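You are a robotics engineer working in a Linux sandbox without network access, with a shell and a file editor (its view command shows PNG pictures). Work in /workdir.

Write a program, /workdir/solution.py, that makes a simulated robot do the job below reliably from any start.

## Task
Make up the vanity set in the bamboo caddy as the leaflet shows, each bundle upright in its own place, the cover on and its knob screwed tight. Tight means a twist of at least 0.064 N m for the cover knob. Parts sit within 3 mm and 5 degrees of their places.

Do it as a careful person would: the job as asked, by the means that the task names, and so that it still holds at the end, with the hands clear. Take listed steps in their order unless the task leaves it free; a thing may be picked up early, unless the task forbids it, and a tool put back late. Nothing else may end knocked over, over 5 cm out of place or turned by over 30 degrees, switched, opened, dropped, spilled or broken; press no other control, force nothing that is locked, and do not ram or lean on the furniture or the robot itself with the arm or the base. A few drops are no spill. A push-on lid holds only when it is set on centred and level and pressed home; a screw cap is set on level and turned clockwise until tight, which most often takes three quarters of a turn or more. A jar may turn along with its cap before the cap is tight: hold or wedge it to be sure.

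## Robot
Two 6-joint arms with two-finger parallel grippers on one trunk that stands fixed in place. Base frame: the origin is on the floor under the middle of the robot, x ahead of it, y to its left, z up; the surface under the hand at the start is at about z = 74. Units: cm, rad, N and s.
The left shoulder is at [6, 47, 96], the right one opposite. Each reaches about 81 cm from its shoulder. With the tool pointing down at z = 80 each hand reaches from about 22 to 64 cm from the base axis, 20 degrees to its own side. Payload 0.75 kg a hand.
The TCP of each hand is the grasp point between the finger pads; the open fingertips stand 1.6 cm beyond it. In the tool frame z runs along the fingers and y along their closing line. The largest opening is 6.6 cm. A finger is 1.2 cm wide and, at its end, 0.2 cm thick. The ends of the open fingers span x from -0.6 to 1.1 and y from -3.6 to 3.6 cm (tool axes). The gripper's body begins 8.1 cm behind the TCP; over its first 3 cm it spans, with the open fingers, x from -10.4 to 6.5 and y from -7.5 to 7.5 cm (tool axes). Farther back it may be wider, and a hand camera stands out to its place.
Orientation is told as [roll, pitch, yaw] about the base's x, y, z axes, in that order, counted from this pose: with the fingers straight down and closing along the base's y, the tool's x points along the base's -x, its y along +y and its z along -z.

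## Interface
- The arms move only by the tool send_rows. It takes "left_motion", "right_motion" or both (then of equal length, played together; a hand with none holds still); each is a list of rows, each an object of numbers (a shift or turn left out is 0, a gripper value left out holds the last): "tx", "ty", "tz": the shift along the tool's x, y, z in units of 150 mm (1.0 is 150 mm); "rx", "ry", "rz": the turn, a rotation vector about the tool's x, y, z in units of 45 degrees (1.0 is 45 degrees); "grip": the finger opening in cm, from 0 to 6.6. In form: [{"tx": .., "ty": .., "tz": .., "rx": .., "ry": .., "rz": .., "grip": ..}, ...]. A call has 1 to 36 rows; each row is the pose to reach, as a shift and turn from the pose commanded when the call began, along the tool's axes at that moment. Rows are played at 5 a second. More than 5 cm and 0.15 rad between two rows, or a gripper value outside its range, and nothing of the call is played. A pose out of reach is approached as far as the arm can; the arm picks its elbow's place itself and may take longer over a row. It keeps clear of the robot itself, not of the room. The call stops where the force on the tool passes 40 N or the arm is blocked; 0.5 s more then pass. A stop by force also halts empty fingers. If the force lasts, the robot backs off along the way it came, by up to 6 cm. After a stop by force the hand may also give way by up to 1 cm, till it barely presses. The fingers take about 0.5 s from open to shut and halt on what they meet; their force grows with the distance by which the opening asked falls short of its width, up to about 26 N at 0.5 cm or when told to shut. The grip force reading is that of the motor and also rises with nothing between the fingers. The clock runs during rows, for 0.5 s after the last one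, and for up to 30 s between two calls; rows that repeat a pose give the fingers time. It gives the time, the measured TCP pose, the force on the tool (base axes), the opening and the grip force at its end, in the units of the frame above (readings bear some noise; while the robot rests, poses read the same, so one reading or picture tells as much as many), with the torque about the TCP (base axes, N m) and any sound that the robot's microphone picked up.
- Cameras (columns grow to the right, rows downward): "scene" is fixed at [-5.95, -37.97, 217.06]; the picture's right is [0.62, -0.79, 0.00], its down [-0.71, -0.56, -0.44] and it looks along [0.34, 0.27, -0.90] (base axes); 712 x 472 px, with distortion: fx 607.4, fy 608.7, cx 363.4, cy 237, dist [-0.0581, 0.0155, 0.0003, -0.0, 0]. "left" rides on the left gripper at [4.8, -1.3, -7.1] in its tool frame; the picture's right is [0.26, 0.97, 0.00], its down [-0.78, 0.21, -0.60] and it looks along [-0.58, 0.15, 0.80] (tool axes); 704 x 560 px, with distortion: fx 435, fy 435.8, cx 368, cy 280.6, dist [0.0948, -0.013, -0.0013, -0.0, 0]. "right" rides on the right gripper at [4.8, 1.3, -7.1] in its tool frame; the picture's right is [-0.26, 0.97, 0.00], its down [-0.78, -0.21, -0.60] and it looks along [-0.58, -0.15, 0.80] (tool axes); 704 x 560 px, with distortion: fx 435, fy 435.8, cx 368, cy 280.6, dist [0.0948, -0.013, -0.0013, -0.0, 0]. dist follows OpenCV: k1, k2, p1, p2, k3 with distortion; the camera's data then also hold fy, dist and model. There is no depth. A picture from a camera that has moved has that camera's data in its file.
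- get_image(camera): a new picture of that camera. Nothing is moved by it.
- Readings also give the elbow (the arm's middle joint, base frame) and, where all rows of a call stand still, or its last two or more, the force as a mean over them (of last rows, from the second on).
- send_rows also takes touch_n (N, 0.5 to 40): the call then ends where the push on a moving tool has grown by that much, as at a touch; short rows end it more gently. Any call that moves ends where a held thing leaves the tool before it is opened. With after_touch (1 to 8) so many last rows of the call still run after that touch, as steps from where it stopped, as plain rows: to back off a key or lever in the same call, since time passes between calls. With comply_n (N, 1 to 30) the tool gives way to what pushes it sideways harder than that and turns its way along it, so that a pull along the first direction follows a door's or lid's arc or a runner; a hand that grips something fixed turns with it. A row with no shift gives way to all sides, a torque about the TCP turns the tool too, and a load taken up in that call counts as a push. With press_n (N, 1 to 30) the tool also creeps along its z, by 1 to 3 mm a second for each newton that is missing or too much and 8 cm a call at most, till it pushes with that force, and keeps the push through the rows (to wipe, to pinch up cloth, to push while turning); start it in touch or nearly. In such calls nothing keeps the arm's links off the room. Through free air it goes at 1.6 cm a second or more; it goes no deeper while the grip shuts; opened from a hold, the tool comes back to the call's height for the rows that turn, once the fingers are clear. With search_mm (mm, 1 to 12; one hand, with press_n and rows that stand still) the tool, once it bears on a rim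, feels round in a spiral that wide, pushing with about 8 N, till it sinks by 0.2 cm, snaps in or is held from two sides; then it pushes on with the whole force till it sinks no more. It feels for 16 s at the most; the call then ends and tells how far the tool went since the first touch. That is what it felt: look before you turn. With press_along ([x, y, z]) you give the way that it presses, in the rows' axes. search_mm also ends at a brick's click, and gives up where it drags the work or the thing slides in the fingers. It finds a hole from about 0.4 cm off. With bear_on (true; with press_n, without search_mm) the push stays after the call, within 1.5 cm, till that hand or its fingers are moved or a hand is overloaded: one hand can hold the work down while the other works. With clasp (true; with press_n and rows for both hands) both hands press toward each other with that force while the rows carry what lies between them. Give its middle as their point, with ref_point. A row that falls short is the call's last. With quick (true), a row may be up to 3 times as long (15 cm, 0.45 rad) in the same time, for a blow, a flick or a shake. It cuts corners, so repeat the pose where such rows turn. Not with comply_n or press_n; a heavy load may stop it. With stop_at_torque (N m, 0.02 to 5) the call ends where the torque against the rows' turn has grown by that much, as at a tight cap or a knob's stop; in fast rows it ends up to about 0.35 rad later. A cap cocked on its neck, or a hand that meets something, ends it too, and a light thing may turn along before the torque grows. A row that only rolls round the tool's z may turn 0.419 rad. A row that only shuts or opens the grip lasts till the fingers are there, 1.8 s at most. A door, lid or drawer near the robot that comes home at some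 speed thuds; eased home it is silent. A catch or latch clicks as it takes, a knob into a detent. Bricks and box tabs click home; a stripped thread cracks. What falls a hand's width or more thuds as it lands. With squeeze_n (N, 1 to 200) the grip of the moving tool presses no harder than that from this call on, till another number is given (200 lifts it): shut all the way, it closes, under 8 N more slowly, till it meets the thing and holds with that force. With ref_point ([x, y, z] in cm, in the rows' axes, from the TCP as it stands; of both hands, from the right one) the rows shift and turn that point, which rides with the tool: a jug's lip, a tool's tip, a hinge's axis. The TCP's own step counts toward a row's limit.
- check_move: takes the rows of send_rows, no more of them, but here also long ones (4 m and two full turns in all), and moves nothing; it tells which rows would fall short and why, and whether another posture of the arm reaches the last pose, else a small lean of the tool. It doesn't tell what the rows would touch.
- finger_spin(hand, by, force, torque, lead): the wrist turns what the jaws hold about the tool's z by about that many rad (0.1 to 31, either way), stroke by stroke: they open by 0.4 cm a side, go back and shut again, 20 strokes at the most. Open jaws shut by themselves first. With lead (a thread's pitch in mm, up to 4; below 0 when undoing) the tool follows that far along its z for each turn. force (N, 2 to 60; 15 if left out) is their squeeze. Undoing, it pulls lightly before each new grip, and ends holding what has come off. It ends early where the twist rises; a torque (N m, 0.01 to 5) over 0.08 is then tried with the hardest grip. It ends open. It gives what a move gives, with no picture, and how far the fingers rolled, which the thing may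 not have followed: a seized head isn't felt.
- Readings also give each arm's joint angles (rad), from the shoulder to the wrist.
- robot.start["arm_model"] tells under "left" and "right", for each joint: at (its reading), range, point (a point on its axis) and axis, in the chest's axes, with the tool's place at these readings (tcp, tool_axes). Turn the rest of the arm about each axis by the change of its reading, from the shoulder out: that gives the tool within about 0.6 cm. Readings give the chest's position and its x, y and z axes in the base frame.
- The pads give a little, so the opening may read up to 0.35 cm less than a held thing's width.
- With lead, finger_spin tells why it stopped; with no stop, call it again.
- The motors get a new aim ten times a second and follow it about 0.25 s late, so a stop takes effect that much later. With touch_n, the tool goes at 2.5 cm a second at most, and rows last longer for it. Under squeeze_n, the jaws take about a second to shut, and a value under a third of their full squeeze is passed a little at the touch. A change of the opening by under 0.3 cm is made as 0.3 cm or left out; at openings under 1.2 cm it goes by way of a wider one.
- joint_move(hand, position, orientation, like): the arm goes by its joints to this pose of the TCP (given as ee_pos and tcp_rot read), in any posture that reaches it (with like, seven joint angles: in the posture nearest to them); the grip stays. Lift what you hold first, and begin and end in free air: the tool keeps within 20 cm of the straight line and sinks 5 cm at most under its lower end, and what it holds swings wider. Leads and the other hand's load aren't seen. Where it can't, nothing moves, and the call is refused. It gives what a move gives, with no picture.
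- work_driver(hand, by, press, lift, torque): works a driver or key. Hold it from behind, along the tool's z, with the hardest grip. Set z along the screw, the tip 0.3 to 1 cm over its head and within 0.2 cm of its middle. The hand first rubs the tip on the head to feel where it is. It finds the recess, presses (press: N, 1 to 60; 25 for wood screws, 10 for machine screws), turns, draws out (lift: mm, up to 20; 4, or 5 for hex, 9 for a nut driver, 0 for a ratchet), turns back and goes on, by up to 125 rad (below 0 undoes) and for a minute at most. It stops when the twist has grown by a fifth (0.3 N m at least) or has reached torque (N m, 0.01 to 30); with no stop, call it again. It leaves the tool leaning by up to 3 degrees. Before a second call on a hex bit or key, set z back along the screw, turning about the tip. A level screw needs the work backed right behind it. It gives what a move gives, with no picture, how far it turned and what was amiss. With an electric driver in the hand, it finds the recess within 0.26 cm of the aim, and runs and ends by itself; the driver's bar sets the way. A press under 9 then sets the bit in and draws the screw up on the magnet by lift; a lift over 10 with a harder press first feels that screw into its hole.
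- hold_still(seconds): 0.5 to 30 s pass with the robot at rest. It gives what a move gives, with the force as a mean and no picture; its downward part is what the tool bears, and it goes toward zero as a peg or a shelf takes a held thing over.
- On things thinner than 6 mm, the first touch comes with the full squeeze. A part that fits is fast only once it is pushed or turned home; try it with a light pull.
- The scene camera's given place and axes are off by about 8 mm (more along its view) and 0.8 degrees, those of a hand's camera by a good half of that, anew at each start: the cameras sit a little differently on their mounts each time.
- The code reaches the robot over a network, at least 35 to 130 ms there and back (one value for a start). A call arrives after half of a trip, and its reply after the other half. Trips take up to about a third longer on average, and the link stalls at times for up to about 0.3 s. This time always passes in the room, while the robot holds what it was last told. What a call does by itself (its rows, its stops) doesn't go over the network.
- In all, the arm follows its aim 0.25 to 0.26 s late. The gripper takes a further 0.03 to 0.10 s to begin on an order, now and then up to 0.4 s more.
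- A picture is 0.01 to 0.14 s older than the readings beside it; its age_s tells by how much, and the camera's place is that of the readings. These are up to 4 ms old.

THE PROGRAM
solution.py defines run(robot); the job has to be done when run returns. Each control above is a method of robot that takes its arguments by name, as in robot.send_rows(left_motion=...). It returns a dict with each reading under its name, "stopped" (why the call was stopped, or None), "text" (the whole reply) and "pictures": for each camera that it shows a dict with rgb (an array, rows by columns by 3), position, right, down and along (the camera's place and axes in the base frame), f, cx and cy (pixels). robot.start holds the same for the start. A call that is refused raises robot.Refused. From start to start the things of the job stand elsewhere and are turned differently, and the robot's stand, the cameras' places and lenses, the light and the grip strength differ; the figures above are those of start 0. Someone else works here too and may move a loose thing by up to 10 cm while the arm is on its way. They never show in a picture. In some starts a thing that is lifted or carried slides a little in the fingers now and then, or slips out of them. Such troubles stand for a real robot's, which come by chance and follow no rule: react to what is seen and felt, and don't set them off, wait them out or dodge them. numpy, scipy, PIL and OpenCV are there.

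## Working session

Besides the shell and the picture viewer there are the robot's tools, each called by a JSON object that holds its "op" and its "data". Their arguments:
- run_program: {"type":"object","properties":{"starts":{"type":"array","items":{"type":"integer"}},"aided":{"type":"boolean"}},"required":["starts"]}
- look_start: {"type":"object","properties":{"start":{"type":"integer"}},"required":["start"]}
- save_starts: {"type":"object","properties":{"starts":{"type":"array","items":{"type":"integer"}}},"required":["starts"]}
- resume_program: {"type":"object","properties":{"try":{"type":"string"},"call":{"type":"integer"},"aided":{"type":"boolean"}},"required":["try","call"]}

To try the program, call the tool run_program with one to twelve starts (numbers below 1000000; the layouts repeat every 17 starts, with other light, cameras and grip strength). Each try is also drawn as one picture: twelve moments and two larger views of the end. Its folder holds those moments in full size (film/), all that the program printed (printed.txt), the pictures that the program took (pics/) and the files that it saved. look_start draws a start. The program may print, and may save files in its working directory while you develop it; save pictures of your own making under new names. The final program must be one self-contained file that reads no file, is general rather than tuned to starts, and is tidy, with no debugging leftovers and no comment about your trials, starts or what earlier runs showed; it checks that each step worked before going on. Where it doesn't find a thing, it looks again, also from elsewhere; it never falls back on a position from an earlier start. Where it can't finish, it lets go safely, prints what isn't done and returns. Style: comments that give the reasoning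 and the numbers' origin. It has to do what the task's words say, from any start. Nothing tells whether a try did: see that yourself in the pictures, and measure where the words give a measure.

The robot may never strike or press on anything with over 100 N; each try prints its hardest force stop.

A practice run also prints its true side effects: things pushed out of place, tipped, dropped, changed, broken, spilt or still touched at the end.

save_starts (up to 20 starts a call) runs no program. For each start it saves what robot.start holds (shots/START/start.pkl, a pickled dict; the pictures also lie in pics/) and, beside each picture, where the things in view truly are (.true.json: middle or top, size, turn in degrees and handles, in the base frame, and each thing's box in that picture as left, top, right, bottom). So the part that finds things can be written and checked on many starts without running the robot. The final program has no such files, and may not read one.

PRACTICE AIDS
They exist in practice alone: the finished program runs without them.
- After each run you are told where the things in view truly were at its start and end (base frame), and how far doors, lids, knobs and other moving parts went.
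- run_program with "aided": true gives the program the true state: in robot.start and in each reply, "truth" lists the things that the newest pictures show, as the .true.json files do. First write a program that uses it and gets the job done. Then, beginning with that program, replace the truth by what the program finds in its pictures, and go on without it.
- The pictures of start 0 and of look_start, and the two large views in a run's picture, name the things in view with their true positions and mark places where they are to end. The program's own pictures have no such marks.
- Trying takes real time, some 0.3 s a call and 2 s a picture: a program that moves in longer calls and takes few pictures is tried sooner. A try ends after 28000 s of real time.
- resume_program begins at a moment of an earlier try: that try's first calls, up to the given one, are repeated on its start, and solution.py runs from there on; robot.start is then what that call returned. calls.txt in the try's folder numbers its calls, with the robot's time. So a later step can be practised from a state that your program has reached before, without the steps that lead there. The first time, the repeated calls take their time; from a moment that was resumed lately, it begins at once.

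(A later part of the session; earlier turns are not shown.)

```bash
cd /workdir && ls && ls src dev runs && wc -l src/*.py dev/*.py
```

```text
dev
pics
runs
shots
solution.py
src
start0
dev:
aid.py
armdata.pkl
b.py
base0.py
board.pkl
build.py
cmp.py
e1.py
e2.py
e3.py
e4.py
fake.py
fingers.pkl
fingers2.pkl
fit_arm.py
fit_board.py
fit_fingers.py
fit_things.py
geo0.py
kin0.py
lagfit.py
lib.py
models.py
mont.py
plan_test.py
sh.py
show_board.py

runs:
002_start2
003_start2
004_start3
004_start4
004_start7
005_start3
006_start4
006_start7
007_start13
007_start5
008_start3
009_start3
010_start3
011_start3
012_start3

src:
10_geometry.py
20_shapes.py
25_things.py
30_vision.py
40_arm.py
45_motion.py
50_room.py
55_cell.py
70_plan.py
80_skills.py
   106 src/10_geometry.py
   124 src/20_shapes.py
   113 src/25_things.py
   262 src/30_vision.py
   166 src/40_arm.py
   123 src/45_motion.py
    71 src/50_room.py
   169 src/55_cell.py
   102 src/70_plan.py
   117 src/80_skills.py
    94 dev/aid.py
    82 dev/b.py
    33 dev/base0.py
     4 dev/build.py
    33 dev/cmp.py
    22 dev/e1.py
    25 dev/e2.py
    17 dev/e3.py
    31 dev/e4.py
    24 dev/fake.py
    37 dev/fit_arm.py
    34 dev/fit_board.py
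    35 dev/fit_fingers.py
    39 dev/fit_things.py
    32 dev/geo0.py
    20 dev/kin0.py
    24 dev/lagfit.py
    35 dev/lib.py
    71 dev/models.py
    13 dev/mont.py
    14 dev/plan_test.py
     9 dev/sh.py
    12 dev/show_board.py
  2093 total
```

```bash
cd /workdir && cat src/00*.py src/10_geometry.py src/20_shapes.py src/25_things.py 2>/dev/null
```

```text
from collections import namedtuple
from functools import lru_cache

import cv2
import numpy as np
from scipy.spatial import ConvexHull
from scipy.spatial.transform import Rotation

# ---------------------------------------------------------------------------
# Poses. A pose is a 4x4 matrix; a twist is (shift in cm, rotation vector).
# ---------------------------------------------------------------------------

X, Y, Z = range(3)
UP = np.array([0.0, 0.0, 1.0])


def unit(v):
    v = np.asarray(v, float)
    return v / np.maximum(np.linalg.norm(v, axis=-1, keepdims=True), 1e-12)


def length(v):
    return np.linalg.norm(v, axis=-1)


def turn(vector):
    return cv2.Rodrigues(np.array(vector, float))[0]


def turn_of(matrix):
    return Rotation.from_matrix(matrix).as_rotvec()


def swing(start, end):
    """The smallest rotation that takes one direction to another."""
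    start, end = unit(start), unit(end)
    return turn(unit(np.cross(start, end)) * np.arccos(np.clip(start @ end, -1, 1)))


def pose(position=(0, 0, 0), axes=np.eye(3)):
    position, axes = np.asarray(position, float), np.asarray(axes, float)
    result = np.zeros(np.broadcast_shapes(position.shape[:-1], axes.shape[:-2]) + (4, 4))
    result[..., :3, :3], result[..., :3, 3], result[..., 3, 3] = axes, position, 1
    return result


def hinge(axis, angle, position=(0, 0, 0)):
    """The pose at a position that is turned about x, y or z; many angles give many poses."""
    angle = np.asarray(angle, float)
    a, b = (axis + 1) % 3, (axis + 2) % 3
    axes = np.zeros(angle.shape + (3, 3))
    axes[..., axis, axis] = 1
    axes[..., a, a] = axes[..., b, b] = np.cos(angle)
    axes[..., b, a], axes[..., a, b] = np.sin(angle), -np.sin(angle)
    return pose(position, axes)


def inverse(a):
    back = np.swapaxes(a[..., :3, :3], -1, -2)
    return pose(-(back @ a[..., :3, 3:])[..., 0], back)


def carry(a, points):
    """Points given in the frame a, in the frame around it; many poses give many sets."""
    shift = a[:3, 3] if a.ndim == 2 else a[..., None, :3, 3]
    return np.asarray(points) @ np.swapaxes(a[..., :3, :3], -1, -2) + shift


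def nudge(a, twist):
    """The pose a, shifted and turned along its own axes."""
    return a @ pose(twist[:3], turn(twist[3:]))


def twist_between(a, b):
    """The twist for which nudge(a, twist) is b."""
    step = inverse(a) @ b
    return np.concatenate([step[..., :3, 3], turn_of(step[..., :3, :3])], -1)


def adjoint(a):
    """The matrix that takes a twist along the axes of a to the frame around it."""
    axes = a[..., :3, :3]
    result = np.zeros(a.shape[:-2] + (6, 6))
    result[..., :3, :3] = result[..., 3:, 3:] = axes
    result[..., :3, 3:] = np.cross(a[..., :3, 3:], axes, axis=-2)
    return result


def shifted(a, shift):
    """The pose a, shifted along the axes around it."""
    return pose(a[..., :3, 3] + shift, a[..., :3, :3])


def raised(a, height):
    return shifted(a, height * UP)


def between(a, b, shares):
    """Poses on the straight way from a to b."""
    twists = np.outer(shares, twist_between(a, b))
    return a @ pose(twists[:, :3], Rotation.from_rotvec(twists[:, 3:]).as_matrix())


def spread_of(*deviations):
    """A covariance from standard deviations."""
    return np.diag(np.hstack(deviations) ** 2)


# ---------------------------------------------------------------------------
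# Shapes: unions of convex solids, which a ray caster can trace.
# ---------------------------------------------------------------------------

# Colours of upward faces in a hand camera's picture. Only their ratios are
# used, so exposure and colour cast drop out.
COLOURS = {
    "table": (143, 145, 142), "mat": (74, 80, 85), "beech": (150, 128, 95),
    "bamboo": (140, 108, 62), "label": (55, 110, 88), "block": (105, 80, 57),
    "walnut": (77, 56, 44), "pink": (185, 98, 128), "pink tips": (135, 95, 108),
    "pink sticks": (115, 63, 78), "black": (42, 42, 43), "sticks": (103, 87, 70),
    "white": (228, 226, 232), "blue": (58, 98, 172), "steel": (185, 185, 185),
    "robot": (34, 32, 31), "paper": (200, 198, 192), "clear": (135, 145, 147),
}
MATERIAL = {name: number for number, name in enumerate(COLOURS)}
PALETTE = np.array(list(COLOURS.values()), float)


class Solid:
    """The convex hull of some points."""

    def __init__(self, points, material, traced=True):
        self.points = np.array(points, float)
        self.material = MATERIAL[material]
        hull = ConvexHull(self.points)
        _, first, face = np.unique(hull.equations.round(5), axis=0,
                                   return_index=True, return_inverse=True)
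        self.normals = hull.equations[first, :3].astype(np.float32)
        self.offsets = -hull.equations[first, 3].astype(np.float32)
        self.middle = (self.points.min(0) + self.points.max(0)) / 2
        self.radius = np.linalg.norm(self.points - self.middle, axis=1).max()
        self.edges = []
        for i, others in enumerate(hull.neighbors if traced else ()):
            for k, j in enumerate(others):
                if i < j and face[i] != face[j]:
                    a, b = np.delete(hull.simplices[i], k)
                    self.edges.append((a, b, hull.equations[i, :3], hull.equations[j, :3]))


def box(xs, ys, zs, material, traced=True):
    return Solid([(x, y, z) for x in xs for y in ys for z in zs], material, traced)


def lathe(profile, material, sides=24):
    """A convex turned solid from (radius, height) pairs."""
    angles = np.arange(sides) * 2 * np.pi / sides
    return Solid([(r * np.cos(a), r * np.sin(a), z) for r, z in profile for a in angles], material)


class Shape:
    """Solids in one frame, with points strewn along their edges."""

    def __init__(self, solids, spacing=0.2):
        self.solids = solids
        self.corners = np.vstack([s.points for s in solids])
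        rows, base = [], 0
        for solid in solids:
            for a, b, n1, n2 in solid.edges:
                span = length(solid.points[a] - solid.points[b])
                # Long edges get their points more thinly, or they would outvote the rest.
                count = max(1, int(round(min(span, 3 * np.sqrt(span)) / spacing)))
                rows += [(base + a, base + b, (i + 0.5) / count, *n1, *n2, solid.material)
                         for i in range(count)]
            base += len(solid.points)
        rows = np.array(rows).reshape(-1, 10)
        rows = rows[np.random.default_rng(0).permutation(len(rows))]
        self.ends, self.share = rows[:, :2].astype(int), rows[:, 2:3]
        start, end = self.corners[self.ends[:, 0]], self.corners[self.ends[:, 1]]
        self.points = start + (end - start) * self.share
        self.tangents = unit(end - start)
        self.faces = rows[:, 3:9].reshape(-1, 2, 3)
        self.materials = rows[:, 9].astype(int)


def trace(things, eye, rays):
    """Follow unit rays from the eye through [(shape, pose)].

    Gives, for each ray, the distance, material and normal of the first opaque
    face, the number and summed light of the clear walls before it, and the index of the thing hit.
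    """
    count = len(rays)
    depth = np.full(count, 1e4)
    material = np.full(count, MATERIAL["table"])
    normal = np.tile(UP, (count, 1))
    owner = np.full(count, -1)
    clear = []
    for index, (shape, place) in enumerate(things):
        origin = (eye - place[:3, 3]) @ place[:3, :3]
        local = (rays @ place[:3, :3]).astype(np.float32)
        for solid in shape.solids:
            offset = solid.middle - origin
            near = np.flatnonzero(local @ offset > np.sqrt(max(offset @ offset - solid.radius ** 2, 0))
                                  if offset @ offset > solid.radius ** 2 else np.ones(count))
            if not len(near):
                continue
            slope = local[near] @ solid.normals.T
            slope[np.abs(slope) < 1e-7] = 1e-7
            cut = (solid.offsets - solid.normals @ origin.astype(np.float32)) / slope
            entries = np.where(slope < 0, cut, -1e9)
            enter = entries.max(1)
            hit = (enter < np.where(slope > 0, cut, 1e9).min(1)) & (enter > 0)
            if solid.material == MATERIAL["clear"]:
                rise = solid.normals[entries[hit].argmax(1)] @ place[2, :3]
                clear.append((near[hit], enter[hit], 0.74 + 0.26 * rise))
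                continue
            hit &= enter < depth[near]
            which = near[hit]
            depth[which], material[which], owner[which] = enter[hit], solid.material, index
            normal[which] = solid.normals[entries[hit].argmax(1)] @ place[:3, :3].T
    layers = np.zeros((count, 2))
    for which, enter, light in clear:
        layers[which] += np.c_[np.ones(len(which)), light] * (enter < depth[which])[:, None]
    return depth, material, normal, layers, owner


def shade(material, normal, layers):
    """The colour that a traced ray should show: light comes from above."""
    light = np.where(material == MATERIAL["robot"], 1.0, 0.62 + 0.38 * normal[:, 2])
    colour = PALETTE[material] * light[:, None]
    walls, glow = layers[:, :1], layers[:, 1:]
    through = 0.73 ** walls
    return colour * through + PALETTE[MATERIAL["clear"]] * glow / np.maximum(walls, 1) * (1 - through)


# ---------------------------------------------------------------------------
# The kit and the hand. Sizes are measured in the hand cameras' pictures.
#
# All places are given in the caddy's frame: the origin is on the mat under the
# caddy's middle, x runs along the caddy to the robot's right, y away from it.
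# ---------------------------------------------------------------------------

TABLE_TOP = -0.9
BOARD_MIDDLE, BOARD_HALF = np.array([0.0, 1.0]), np.array([28.0, 15.0])
CADDY_FLOOR, CADDY_SHOULDER, CADDY_RIM = 0.6, 3.15, 3.98
SLOTS = (-2.5, 2.5)
HOLDERS = ((15.0, 5.0), (21.0, 5.0))
HOLDER_FLOOR, HOLDER_RIM = 0.3, 1.49
SIDES = (-1, 1)


def board_shape():
    """The board with its mat, the two holders and the caddy in its corner blocks."""
    solids = [box((-28, 28), (-14, 16), (TABLE_TOP, -0.19), "beech"),
              box((-27.6, 27.6), (-13.6, 15.6), (-0.2, 0), "mat"),
              box((-7.4, 7.4), (-2.2, 2.2), (0, CADDY_FLOOR), "bamboo"),
              box((-2.5, 2.5), (-2.92, -2.9), (1.24, 2.66), "label")]
    lip = [(7.4, 2.2, CADDY_SHOULDER), (7.75, 2.54, CADDY_SHOULDER), (7.75, 2.54, 3.76),
           (7.58, 2.38, CADDY_RIM), (7.4, 2.2, CADDY_RIM)]
    flare = [(0.24, 3.6), (0.55, 3.6), (0.41, CADDY_RIM), (0.57, CADDY_RIM)]
    for a in SIDES:
        solids += [box((-8.1, 8.1), (a * 2.2, a * 2.9), (0, CADDY_SHOULDER), "bamboo"),
                   box((a * 7.4, a * 8.1), (-2.2, 2.2), (0, CADDY_SHOULDER), "bamboo"),
                   Solid([(b * x, a * y, z) for b in SIDES for x, y, z in lip], "bamboo"),
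                   Solid([(a * x, b * y, z) for b in SIDES for x, y, z in lip], "bamboo")]
        for x, y in HOLDERS:
            solids += [box((x + a * 0.4, x + a * 1.1), (y - 2.8, y + 2.8), (0, HOLDER_RIM), "block"),
                       box((x - 0.4, x + 0.4), (y + a * 2.37, y + a * 2.8), (0, HOLDER_RIM), "block")]
        for b in SIDES:
            solids += [box((a * 8.18, a * 8.76), (b * 1.58, b * 3.56), (0, 0.93), "block"),
                       box((a * 6.77, a * 8.18), (b * 2.98, b * 3.56), (0, 0.93), "block")]
            for x in SLOTS:
                rib = (a * 1.8, a * 2.2)
                solids += [box((x + b * 0.24, x + b * 0.55), rib, (CADDY_FLOOR, 3.6), "bamboo"),
                           Solid([(x + b * u, y, z) for y in rib for u, z in flare], "bamboo")]
    return Shape(solids)


BOARD = board_shape()
TABLE = Shape([box((-150, 150), (-150, 150), (-5, TABLE_TOP), "table", traced=False)])


def swab_shape(band, sticks, tips):
    solids = [lathe([(1.79, -1.34), (1.79, 1.34)], band)]
    for a in SIDES:
        solids += [lathe([(1.77, a * 1.34), (1.77, a * 2.5)], sticks),
                   lathe([(1.79, a * 2.5), (1.79, a * 3.4), (1.65, a * 3.68)], tips)]
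    return Shape(solids)


def pad_shape():
    return Shape([lathe([(1.87, -1.23), (1.87, 1.23)], "blue")]
                 + [lathe([(1.86, a * 1.23), (1.86, a * 3.42)], "white") for a in SIDES])


def knob_shape():
    return Shape([lathe([(0.9, -1.3), (0.9, -0.76)], "walnut", 16),
                  lathe([(0.6, -0.76), (0.6, -0.5)], "walnut", 16),
                  lathe([(0.6, -0.5), (1.38, -0.16), (1.38, 0.94), (1.09, 1.27)], "walnut")], 0.12)


STUD = lathe([(0.29, 2.9), (0.29, 3.9)], "steel", 12)
STUD.edges = []  # it mirrors light and dark, so it is sought as a patch


def cover_shape():
    """Thin sheets just inside the rounded edges. The lower rim drowns in its own shadow."""
    sheets = [box((-8.05, 8.05), (-2.85, 2.85), (2.85, 2.87), "clear")]
    for a in SIDES:
        sheets += [box((-8.05, 8.05), (a * 2.84, a * 2.85), (-2.7, 2.85), "clear"),
                   box((a * 8.04, a * 8.05), (-2.84, 2.84), (-2.7, 2.85), "clear")]
    # Each edge is traced once: the top's outline, and the corners of the long walls.
    sheets[0].edges = [e for e in sheets[0].edges if sheets[0].points[list(e[:2]), 2].min() > 2.86]
    for wall in sheets[1::2]:
        wall.edges = [e for e in wall.edges if np.ptp(wall.points[list(e[:2]), 2]) and abs(wall.points[e[0], 1]) > 2.845]
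    for wall in sheets[2::2]:
        wall.edges = []
    return Shape(sheets + [STUD])


def finger_corners(side, gap, back, grown=0.0):
    """A finger's cross-sections at its tip and back (cm) behind it; it tapers evenly."""
    tip = np.array([(0.875, 0), (-0.175, 0), (0.875, 0.03), (-0.175, 0.03)])
    taper = np.array([(0.1, 0.094), (-0.346, 0.094), (0.182, 0.486), (-0.34, 0.486)])
    outward = grown * np.array([(1, -1), (-1, -1), (1, 1), (-1, 1)])
    return np.array([(x, side * (gap / 2 + y), 1.6 - depth + grown)
                     for depth in (0, back) for x, y in tip + depth * taper + outward])


def finger_shape(gap):
    """The last 3.6 cm of the fingers, whose outlines tell where the camera sits."""
    fingers = [Solid(finger_corners(side, gap, 3.6), "robot") for side in SIDES]
    for finger in fingers:
        finger.edges = [edge for edge in finger.edges if min(edge[:2]) < 4]  # they go on at the back
    return Shape(fingers, 0.1)


def hand_shape(gap):
    """The hand as something that hides things, a little larger than it is."""
    solids = [box((-3.5, 3.2), (-7, 7), (-13, -8.1), "robot", traced=False),
              box((-10.4, -3), (-2.5, 2.5), (-14, -8.1), "robot", traced=False)]
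    for side in SIDES:
        solids += [Solid(finger_corners(side, gap, 7.2, 0.06), "robot", traced=False),
                   box((-2.9, 1.9), (side * (gap / 2 + 0.5), side * (gap / 2 + 4.4)), (-8.1, -4.5),
                       "robot", traced=False)]
    return Shape(solids)
```

```bash
cd /workdir && cat src/30_vision.py src/40_arm.py
```

```text
# ---------------------------------------------------------------------------
# Fitting a shape's edges to a picture.
# ---------------------------------------------------------------------------

def sample(image, where):
    """Bilinear lookup at an array of (column, row) places."""
    flat = np.ascontiguousarray(where, np.float32).reshape(-1, 2)
    padded = np.zeros((-(-len(flat) // 1024) * 1024, 2), np.float32)  # remap limits a side's length
    padded[:len(flat)] = flat
    values = cv2.remap(image, padded.reshape(-1, 1024, 2), None, cv2.INTER_LINEAR,
                       borderMode=cv2.BORDER_REPLICATE)
    return values.reshape(len(padded), -1)[:len(flat)].reshape(*where.shape[:-1], -1)


class Picture:
    """A camera's picture with its lens."""

    def __init__(self, data):
        self.rgb = data["rgb"].astype(np.float32)
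        self.size = np.array(self.rgb.shape[1::-1])
        self.focal = np.array([data["f"], data.get("fy", data["f"])])
        self.centre = np.array([data["cx"], data["cy"]])
        self.dist = np.array(data.get("dist", np.zeros(5)), float)
        axes = Rotation.from_matrix(np.array([data["right"], data["down"], data["along"]]).T)
        self.told_pose = pose(data["position"], axes.as_matrix())
        # Added before colours are divided, so that grain in dark places stays small.
        self.floor = 0.08 * float(np.median(self.rgb)) + 3
        self.smooth = cv2.GaussianBlur(self.rgb, (0, 0), 0.7)
        self.levels = {}

    def project(self, points):
        """Pixels of points given in the camera's frame."""
        xy = points[..., :2] / np.maximum(points[..., 2:], 0.1)
        x, y = xy[..., 0], xy[..., 1]
        k1, k2, p1, p2, k3 = self.dist
        r2 = np.minimum(x * x + y * y, 2.0)
        gain = 1 + r2 * (k1 + r2 * (k2 + r2 * k3))
        bent = np.stack([x * gain + 2 * p1 * x * y + p2 * (r2 + 2 * x * x),
                         y * gain + 2 * p2 * x * y + p1 * (r2 + 2 * y * y)], -1)
        return bent * self.focal + self.centre

    def rays(self, pixels):
        """Unit rays, in the camera's frame, through pixels."""
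        pixels = np.asarray(pixels, float)
        points = np.concatenate([(pixels - self.centre) / self.focal, np.ones_like(pixels[..., :1])], -1)
        for _ in range(5):
            points[..., :2] += (pixels - self.project(points)) / self.focal
        return unit(points)

    def inside(self, pixels, margin=4):
        return ((pixels > margin) & (pixels < self.size - 1 - margin)).all(-1)

    def steps(self, blur):
        """Gradients of log colour at this blur, scaled to the height of a step."""
        if blur not in self.levels:
            log = np.log(cv2.GaussianBlur(self.rgb, (0, 0), blur) + self.floor)
            gain = np.hypot(blur, 1.0) * np.sqrt(2 * np.pi) / 8
            self.levels[blur] = [cv2.Sobel(log, cv2.CV_32F, *order, scale=gain)
                                 for order in ((1, 0), (0, 1))]
        return self.levels[blur]


class Edges:
    """The edge points of one thing that a camera should see, and the colour step across each."""

    def __init__(self, picture, camera, shape, place, others, blur=1.0, most=600):
        seen = inverse(camera) @ place
        eye = inverse(seen)[:3, 3]
        facing = (np.einsum("nij,nj->ni", shape.faces, eye - shape.points) > 0).any(1)
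        points = carry(seen, shape.points)
        index = np.flatnonzero((facing | (shape.materials == MATERIAL["clear"])) & (points[:, 2] > 2)
                               & picture.inside(picture.project(points)))[:5 * most]
        points = points[index]
        distance = np.linalg.norm(points, axis=1)
        ray = unit(points)
        across = np.cross(ray, shape.tangents[index] @ seen[:3, :3].T)
        end_on = np.linalg.norm(across, axis=1) < 0.15
        across = unit(across) * (0.7 + 0.7 * blur) / picture.focal[0]
        rays = unit(np.vstack([ray, ray - across, ray + across])) @ camera[:3, :3].T
        depth, material, normal, layers, owner = trace([(shape, place)] + others, camera[:3, 3], rays)
        colour = np.log(shade(material, normal, layers) + 8).reshape(3, -1, 3)
        depth, owner, material = depth.reshape(3, -1), owner.reshape(3, -1), material.reshape(3, -1)
        hidden = (depth[0] < distance - 0.12) | ((owner > 0) & (depth < distance)).any(0)
        step = colour[2] - colour[1]
        # Behind an edge of the same material it is shadowed, by about a third.
        alike = material[1] == material[2]
        hits = (rays * depth.reshape(-1, 1)).reshape(3, -1, 3)
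        apart = np.abs(((hits[2] - hits[1]) * normal.reshape(3, -1, 3)[1:]).sum(-1)).max(0) > 0.2
        shadowed = alike & apart & (owner[1:] == 0).any(0) & (material[1] != MATERIAL["robot"])
        step -= (0.35 * shadowed * np.clip(depth[2] - depth[1], -1, 1))[:, None]
        # Shadows make brightness less telling than hue (Fisher's weighting).
        grey = step.mean(1, keepdims=True)
        weighted = (step - grey) + grey * np.where(alike, 1.0, 0.15)[:, None]
        self.filter = unit(weighted)
        self.height = (self.filter * step).sum(1)
        keep = np.flatnonzero(~hidden & ~end_on & (self.height > 0.04))[:most]
        self.index, self.filter, self.height = index[keep], self.filter[keep], self.height[keep]
        self.points = shape.points[self.index]
        self.pixels = picture.project(points[keep])
        along = picture.project(points[keep] + 0.01 * shape.tangents[self.index] @ seen[:3, :3].T) - self.pixels
        normals = unit(along[:, ::-1] * [1, -1])
        outward = picture.project(ray[keep] + across[keep]) - self.pixels
        self.normals = normals * np.sign((normals * outward).sum(1))[:, None]

    def __len__(self):
        return len(self.index)

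    def scores(self, picture, seen, twists, blur):
        """How well the edges lie on the picture's steps, for each of many twists."""
        axes = seen[:3, :3] @ Rotation.from_rotvec(twists[:, 3:]).as_matrix()
        points = self.points @ axes.transpose(0, 2, 1) + carry(seen, twists[:, :3])[:, None]
        pixels = picture.project(points.astype(np.float32))
        gx, gy = ((sample(g, pixels) * self.filter.astype(np.float32)).sum(-1) for g in picture.steps(blur))
        nx, ny = self.normals.T
        response = np.maximum(gx * nx + gy * ny - 0.7 * np.abs(gx * ny - gy * nx), 0)
        response /= response + 0.4 * self.height
        return np.where(picture.inside(pixels, 0), response, 0.15).mean(1)

    def locate(self, picture, reach):
        """Each edge's offset along its normal, in pixels, and how clear it is (0 to 1)."""
        offsets = np.arange(-reach - 1, reach + 1.01, 0.5)
        lines = self.pixels[:, None] + self.normals[:, None] * offsets[:, None]
        aside = 1.5 * self.normals[:, None, ::-1] * [1, -1]
        profile = sum(sample(picture.smooth, lines + k * aside) for k in (-1, 0, 1)) / 3
        profile /= profile.mean(1, keepdims=True) + picture.floor
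        profile = np.einsum("nkc,nc->nk", profile, self.filter)
        slope = 3.0 * (profile[:, 2:] - profile[:, :-2]) / self.height[:, None]
        before, here, after = slope[:, :-2], slope[:, 1:-1], slope[:, 2:]
        clearness = np.where((here >= before) & (here > after), np.maximum(here, 0), 0)
        clearness /= clearness + 0.4
        offsets = offsets[2:-2]
        best = (clearness * np.exp(-0.5 * (offsets / reach) ** 2)).argmax(1)
        pick = np.arange(len(best)), best
        bend = np.minimum(before[pick] - 2 * here[pick] + after[pick], -1e-9)
        fine = np.clip(0.5 * (before[pick] - after[pick]) / bend, -1, 1)
        return offsets[best] + 0.5 * fine, clearness[pick]

    def jacobian(self, picture, seen):
        """Pixels along each normal for a unit of each part of the thing's twist."""
        now = picture.project(carry(seen, self.points))
        moved = [picture.project(carry(nudge(seen, twist), self.points)) for twist in 1e-4 * np.eye(6)]
        return np.einsum("knc,nc->nk", np.array(moved) - now, self.normals) / 1e-4


class Fit:
    """Where a thing lies in one picture.

    spread is the covariance of the twist by which it may be off the expected
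    place. The result is that twist, the information that the edges gave about
    it, and the share of the edges that were found (support).
    """

    def __init__(self, picture, camera, shape, place, others, spread, rng):
        self.twist, self.information, self.pull = np.zeros(6), np.zeros((6, 6)), np.zeros(6)
        self.support, self.count = 0.0, 0
        self.picture, self.camera, self.shape, self.place, self.others = picture, camera, shape, place, others
        self.seen = inverse(camera) @ place
        self.spread = spread + 1e-9 * np.eye(6)
        self.stiffness = np.linalg.inv(self.spread)
        if self.search(rng):
            self.polish()

    def edges(self, blur, most):
        self.found = Edges(self.picture, self.camera, self.shape, nudge(self.place, self.twist),
                           self.others, blur, most)
        return self.found

    def blur_for(self, edges, spread):
        jacobian = edges.jacobian(self.picture, nudge(self.seen, self.twist))
        return np.sqrt(np.einsum("ni,ij,nj->n", jacobian, spread, jacobian).mean())

    def search(self, rng):
        """Draw twists, keep the best and draw again around them, ever sharper."""
        edges = self.edges(1.0, 150)
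        if len(edges) < 8:
            return False
        spread, elite, blur = self.spread * 1.5, self.twist[None], None
        width = self.blur_for(edges, spread)
        for stage in range(12):
            if width < 1.0:
                break
            level = next((b for b in (8, 4, 2) if width > 2.0 * b), 1)
            if level != blur or stage == 1:
                blur, edges = level, self.edges(min(level, 3), 150)
                if len(edges) < 8:
                    return False
            count = int(np.clip(150 * width, 300, 3000)) if stage == 0 else 500
            twists = np.vstack([elite, elite[rng.integers(len(elite), size=count)]
                                + rng.multivariate_normal(np.zeros(6), spread, count, method="eigh")])
            local = twists - self.twist
            local[:, :3] = local[:, :3] @ turn(self.twist[3:])
            score = edges.scores(self.picture, nudge(self.seen, self.twist), local, blur)
            score -= 0.003 * np.einsum("ni,ij,nj->n", twists, self.stiffness, twists)
            elite = twists[np.argsort(-score)[:12]]
            self.twist = elite[0]
            # The next draws stay wide in the directions that the picture says little about.
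            jacobian = edges.jacobian(self.picture, nudge(self.seen, self.twist))
            width *= 0.55 if stage else 0.35
            spread = np.linalg.inv(2 * self.stiffness + 5 * jacobian.T @ jacobian / len(edges) / width ** 2)
        return True

    def polish(self):
        """Least squares on the edges' offsets, with outliers weighted down."""
        for reach, scale in ((4, 2.0), (3, 1.0), (2, 0.7)):
            edges = self.edges(1.0, 500)
            if len(edges) < 8:
                return
            offset, clearness = edges.locate(self.picture, reach)
            jacobian = edges.jacobian(self.picture, nudge(self.seen, self.twist))
            # Neighbours share their errors: 60 points at most count as independent, at 0.5 px each.
            worth = min(1.0, 60 / len(edges)) / 0.5 ** 2
            change = np.zeros(6)
            for _ in range(5):
                miss = offset - jacobian @ change
                weight = worth * clearness ** 2 / (1 + (miss / scale) ** 2) ** 2
                information = jacobian.T @ (weight[:, None] * jacobian)
                pull = jacobian.T @ (weight * offset)
                change = np.linalg.solve(information + self.stiffness, pull - self.stiffness @ self.twist)
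            self.information, self.pull = information, pull + information @ self.twist
            self.twist = self.twist + change
        self.offset, self.clearness = offset, clearness
        self.good = (np.abs(offset - jacobian @ change) < 1.2) & (clearness > 0.4)
        self.support, self.count = self.good.mean(), len(edges)

    def sight(self):
        """The thing's pose from the camera, with the information and pull about a twist from there."""
        return nudge(self.seen, self.twist), self.information, self.pull - self.information @ self.twist


class StudFit:
    """Where the cover's stud shows: a patch of its outline that differs from all around it."""

    GRAIN = 0.04  # cm a pixel in the patch

    def __init__(self, picture, camera, place, others, spread):
        self.information, self.pull, self.support = np.zeros((6, 6)), np.zeros(6), 0.0
        middle = carry(place, STUD.middle)
        distance, ray = length(middle - camera[:3, 3]), unit(middle - camera[:3, 3])
        self.visible = (ray @ camera[:3, 2] > 0.5 and picture.inside(picture.project(ray @ camera[:3, :3]), 20)
                        and trace(others, camera[:3, 3], unit(carry(place, STUD.points) - camera[:3, 3]))[0].min() > distance)
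        if not self.visible:
            return
        across = (camera[:3, :3] @ swing(UP, ray @ camera[:3, :3]))[:, :2].T
        slopes = across @ place[:3, :3] @ adjoint(pose(-STUD.middle))[:3]
        doubt = slopes @ spread @ slopes.T + 0.05 ** 2 * np.eye(2)
        reach = int((min(3.5 * np.sqrt(doubt.diagonal().max()), 4) + 1.5) / self.GRAIN)
        grid = np.stack(np.meshgrid(*[np.arange(-reach, reach + 1) * self.GRAIN] * 2), -1)
        patch = sample(picture.smooth, picture.project(carry(inverse(camera), middle + grid @ across)))
        patch = np.clip(60 * np.log(patch + picture.floor) - 90, 0, 255).astype(np.uint8)
        odd = cv2.absdiff(patch, cv2.medianBlur(patch, 45)).mean(-1, dtype=np.float32) / 60
        odd = np.minimum(cv2.morphologyEx(odd, cv2.MORPH_CLOSE, np.ones((3, 3))) / 0.12, 1)
        outline = cv2.convexHull(np.float32((carry(place, STUD.points) - middle) @ across.T / self.GRAIN + 25))
        inner = cv2.fillConvexPoly(np.zeros((51, 51), np.float32), np.int32(16 * outline), 1, shift=4)
        ring = cv2.dilate(inner, cv2.getStructuringElement(cv2.MORPH_ELLIPSE, (15, 15))) - inner
        score = cv2.filter2D(odd, -1, inner / inner.sum() - ring / ring.sum())
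        best = (score - 0.012 * np.einsum("ijk,kl,ijl->ij", grid, np.linalg.inv(doubt), grid)).argmax()
        self.support, self.offset = score.flat[best], grid.reshape(-1, 2)[best]
        self.pixel = picture.project(carry(inverse(camera), middle + self.offset @ across))
        if self.support > 0.3:
            self.information, self.pull = slopes.T @ slopes / 0.06 ** 2, slopes.T @ self.offset / 0.06 ** 2


# ---------------------------------------------------------------------------
# An arm: where its hand truly is, and how to get it somewhere.
# ---------------------------------------------------------------------------

# Each joint's axis and its place on the link before, as arm_model tells them.
LINKS = ((Z, (0, 0, 0)), (Y, (0, 0, 0)), (Y, (5.955, 0, 30)),
         (Z, (0, 0, 30)), (Y, (0, 0, 0)), (Z, (0, 0, 19.97)))
HAND_LENGTH = 19.97
# The joints' ranges, less the errors of their readings. The elbow stays 0.3 rad
# short of straight and the wrist 0.3 rad from its singular pose.
LOWEST = np.array([-2.8, -1.6, 0.5, -2.8, 0.3, -2.9])
HIGHEST = np.array([2.8, 1.19, 2.9, 2.8, 2.12, 2.9])
FINGERS_DOWN = np.diag([-1.0, 1.0, -1.0])
OPEN = 6.6
# The fingers' inner faces fall back from their tips, so they bear on their last centimetres.
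PAD = np.array([0.35, 0.0, 0.8])


def chain(q):
    """The frames behind the six joints, from the shoulder; the last is the tool."""
    frames = [np.eye(4)]
    for joint, (axis, place) in enumerate(LINKS):
        frames.append(frames[-1] @ hinge(axis, q[..., joint], place))
    return np.stack(frames[1:], -3)


def angles_for(tool):
    """The joint angles, elbow up, for a tool pose in the shoulder's frame."""
    x, y, z = np.moveaxis(tool[..., :3, 3] - HAND_LENGTH * tool[..., :3, 2], -1, 0)
    upper, crook = np.hypot(5.955, 30), np.arctan2(5.955, 30)
    bend = np.arccos(np.clip((x * x + y * y + z * z - upper ** 2 - 30 ** 2) / (60 * upper), -1, 1))
    waist = np.arctan2(y, x)
    shoulder = np.arctan2(np.hypot(x, y), z) - np.arctan2(30 * np.sin(bend), upper + 30 * np.cos(bend)) - crook
    rest = hinge(Y, -shoulder - bend - crook) @ hinge(Z, -waist) @ tool
    return np.stack([waist, shoulder, bend + crook, np.arctan2(rest[..., 1, 2], rest[..., 0, 2]),
                     np.arccos(np.clip(rest[..., 2, 2], -1, 1)),
                     np.arctan2(rest[..., 2, 1], -rest[..., 2, 0])], -1)


def joint_twists(frames):
    """The twist, in the frame around the arm, that a radian of each joint gives."""
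    return np.stack([adjoint(frames[..., joint, :, :])[..., 3 + axis]
                     for joint, (axis, _) in enumerate(LINKS)], -1)


def within_range(q):
    return ((q > LOWEST) & (q < HIGHEST)).all(-1)


class Calibration:
    """Takes joint readings to true poses in the caddy's frame.

    The readings are off by the arm's stand, by an offset in each joint and by
    the seats of fingers and camera. These 24 errors are fitted to every sight
    of the board and of the fingers; then about 0.3 mm are left.
    """

    PRIOR = spread_of([2, 2, 0.8], [0.012, 0.012, 0.025],       # stand, as the scene camera tells it
                      [0.04, 0.015, 0.015, 0.08, 0.04, 0.05],    # joints
                      [0.08] * 3, [0.004] * 3,                   # fingers
                      [0.45] * 3, [0.007] * 3)                   # camera
    JOINT_NOISE = 0.0006  # rad; the readings come in steps of 0.0015

    def __init__(self, shoulder, mount):
        self.told_shoulder, self.told_mount = shoulder, mount
        self.errors, self.spread = np.zeros(24), self.PRIOR
        self.board_sights, self.finger_sights = [], []
        self.apply()

    def apply(self):
        stand, self.offsets, tip, seat = self.errors.reshape(4, 6)
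        self.shoulder = nudge(np.eye(4), stand) @ self.told_shoulder
        self.tip, self.mount = nudge(np.eye(4), tip), nudge(self.told_mount, seat)

    def frames(self, q):
        return self.shoulder @ chain(q + self.offsets)

    def tool(self, q):
        return self.frames(q)[..., -1, :, :] @ self.tip

    def angles(self, tool):
        return angles_for(inverse(self.shoulder) @ tool @ inverse(self.tip)) - self.offsets

    def slopes(self, q):
        """The camera's pose, and its twist in the caddy's frame for a unit of each error."""
        frames = self.frames(q)
        tool = frames[..., -1, :, :] @ self.tip
        camera = tool @ self.mount
        stand = np.broadcast_to(np.eye(6), q.shape[:-1] + (6, 6))
        return camera, np.concatenate([stand, joint_twists(frames), adjoint(tool), adjoint(camera)], -1)

    def noise(self, slopes):
        joints = slopes[..., 6:12] * self.JOINT_NOISE
        return joints @ np.swapaxes(joints, -1, -2)

    def camera(self, q):
        """The camera's pose, and the covariance of its twist in the caddy's frame."""
        camera, slopes = self.slopes(q)
        return camera, slopes @ self.spread @ slopes.T + 2 * self.noise(slopes)

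    def solve(self):
        """Gauss-Newton over all sights; each is a seen pose with its information and pull."""
        for _ in range(3):
            information = np.linalg.inv(self.PRIOR)
            pull = -information @ self.errors
            for seen, known, drawn in self.finger_sights:
                slopes = np.hstack([np.zeros((6, 18)), -adjoint(self.mount)])
                information += slopes.T @ known @ slopes
                pull += slopes.T @ (drawn - known @ twist_between(seen, inverse(self.mount)))
            if self.board_sights:
                q, seen, known, drawn = map(np.array, zip(*self.board_sights))
                camera, slopes = self.slopes(q)
                miss = twist_between(seen, inverse(camera))[..., None]
                # Sights from other postures count less, so what the model lacks stays local.
                distance = length((q - q[-1])[:, :5])[:, None, None]
                blend = np.linalg.inv(np.eye(6) + known @ self.noise(slopes) * (1 + 4 * distance))
                back = -np.swapaxes(slopes, 1, 2) @ blend
                information -= (back @ known @ slopes).sum(0)
                pull += (back @ (drawn[..., None] - known @ miss)).sum(0)[:, 0]
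            self.spread = np.linalg.inv(information)
            self.errors = self.errors + self.spread @ pull
            self.apply()


def tool_slopes(q, point=(0, 0, 0)):
    """How a point of the tool shifts and turns, in the shoulder's axes, for a radian of each joint."""
    frames = chain(q)
    return adjoint(pose(-carry(frames[-1], point))) @ joint_twists(frames)


class Friction:
    """Learns, by a Kalman filter, how far each joint stays behind its command.

    A joint rests anywhere in a band around the command and is dragged by the
    band's edge. The state holds each band's half width, its middle, its sag
    for each cm of the hand's lever, and a twist by which the whole aim is off.
    """

    # The same move, made again and again, scatters by this much at the tool (cm, rad) and in each joint.
    TOOL_SCATTER, JOINT_SCATTER = spread_of([0.07] * 3, [0.0025] * 3), spread_of([0.0017] * 6)

    def __init__(self):
        self.state = 1e-3 * np.r_[4, 13, 6.5, 1.5, 1.3, 4, np.zeros(6), 0, 0.2, 0.07, 0, 0.3, 0, np.zeros(6)]
        self.spread = spread_of([0.001] * 6, [0.004] * 6, [0.0001] * 6, [0.15] * 3, [0.005] * 3)

    @staticmethod
    def slopes(q, direction):
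        lever = -tool_slopes(q, (0, 0, -HAND_LENGTH / 2))[2]
        return np.hstack([-np.eye(6) * direction, np.eye(6), np.diag(lever), np.linalg.inv(tool_slopes(q))])

    def lag(self, q, direction):
        return self.slopes(q, direction) @ self.state

    def learn(self, q, direction, lag, travel):
        self.spread[6:12, 6:12] += 0.0005 ** 2 * (0.1 + 4 * travel) * np.eye(6)
        moved = direction != 0
        slopes = self.slopes(q, direction)[moved]
        miss = lag[moved] - slopes @ self.state
        doubt = (slopes @ self.spread @ slopes.T + self.JOINT_SCATTER[moved][:, moved]
                 + slopes[:, 18:] @ self.TOOL_SCATTER @ slopes[:, 18:].T)
        doubt *= max(1, miss @ np.linalg.solve(doubt, miss) / 20)  # a touch, not friction
        gain = np.linalg.solve(doubt, slopes @ self.spread).T
        self.state = self.state + gain @ miss
        self.spread = self.spread - gain @ slopes @ self.spread
```

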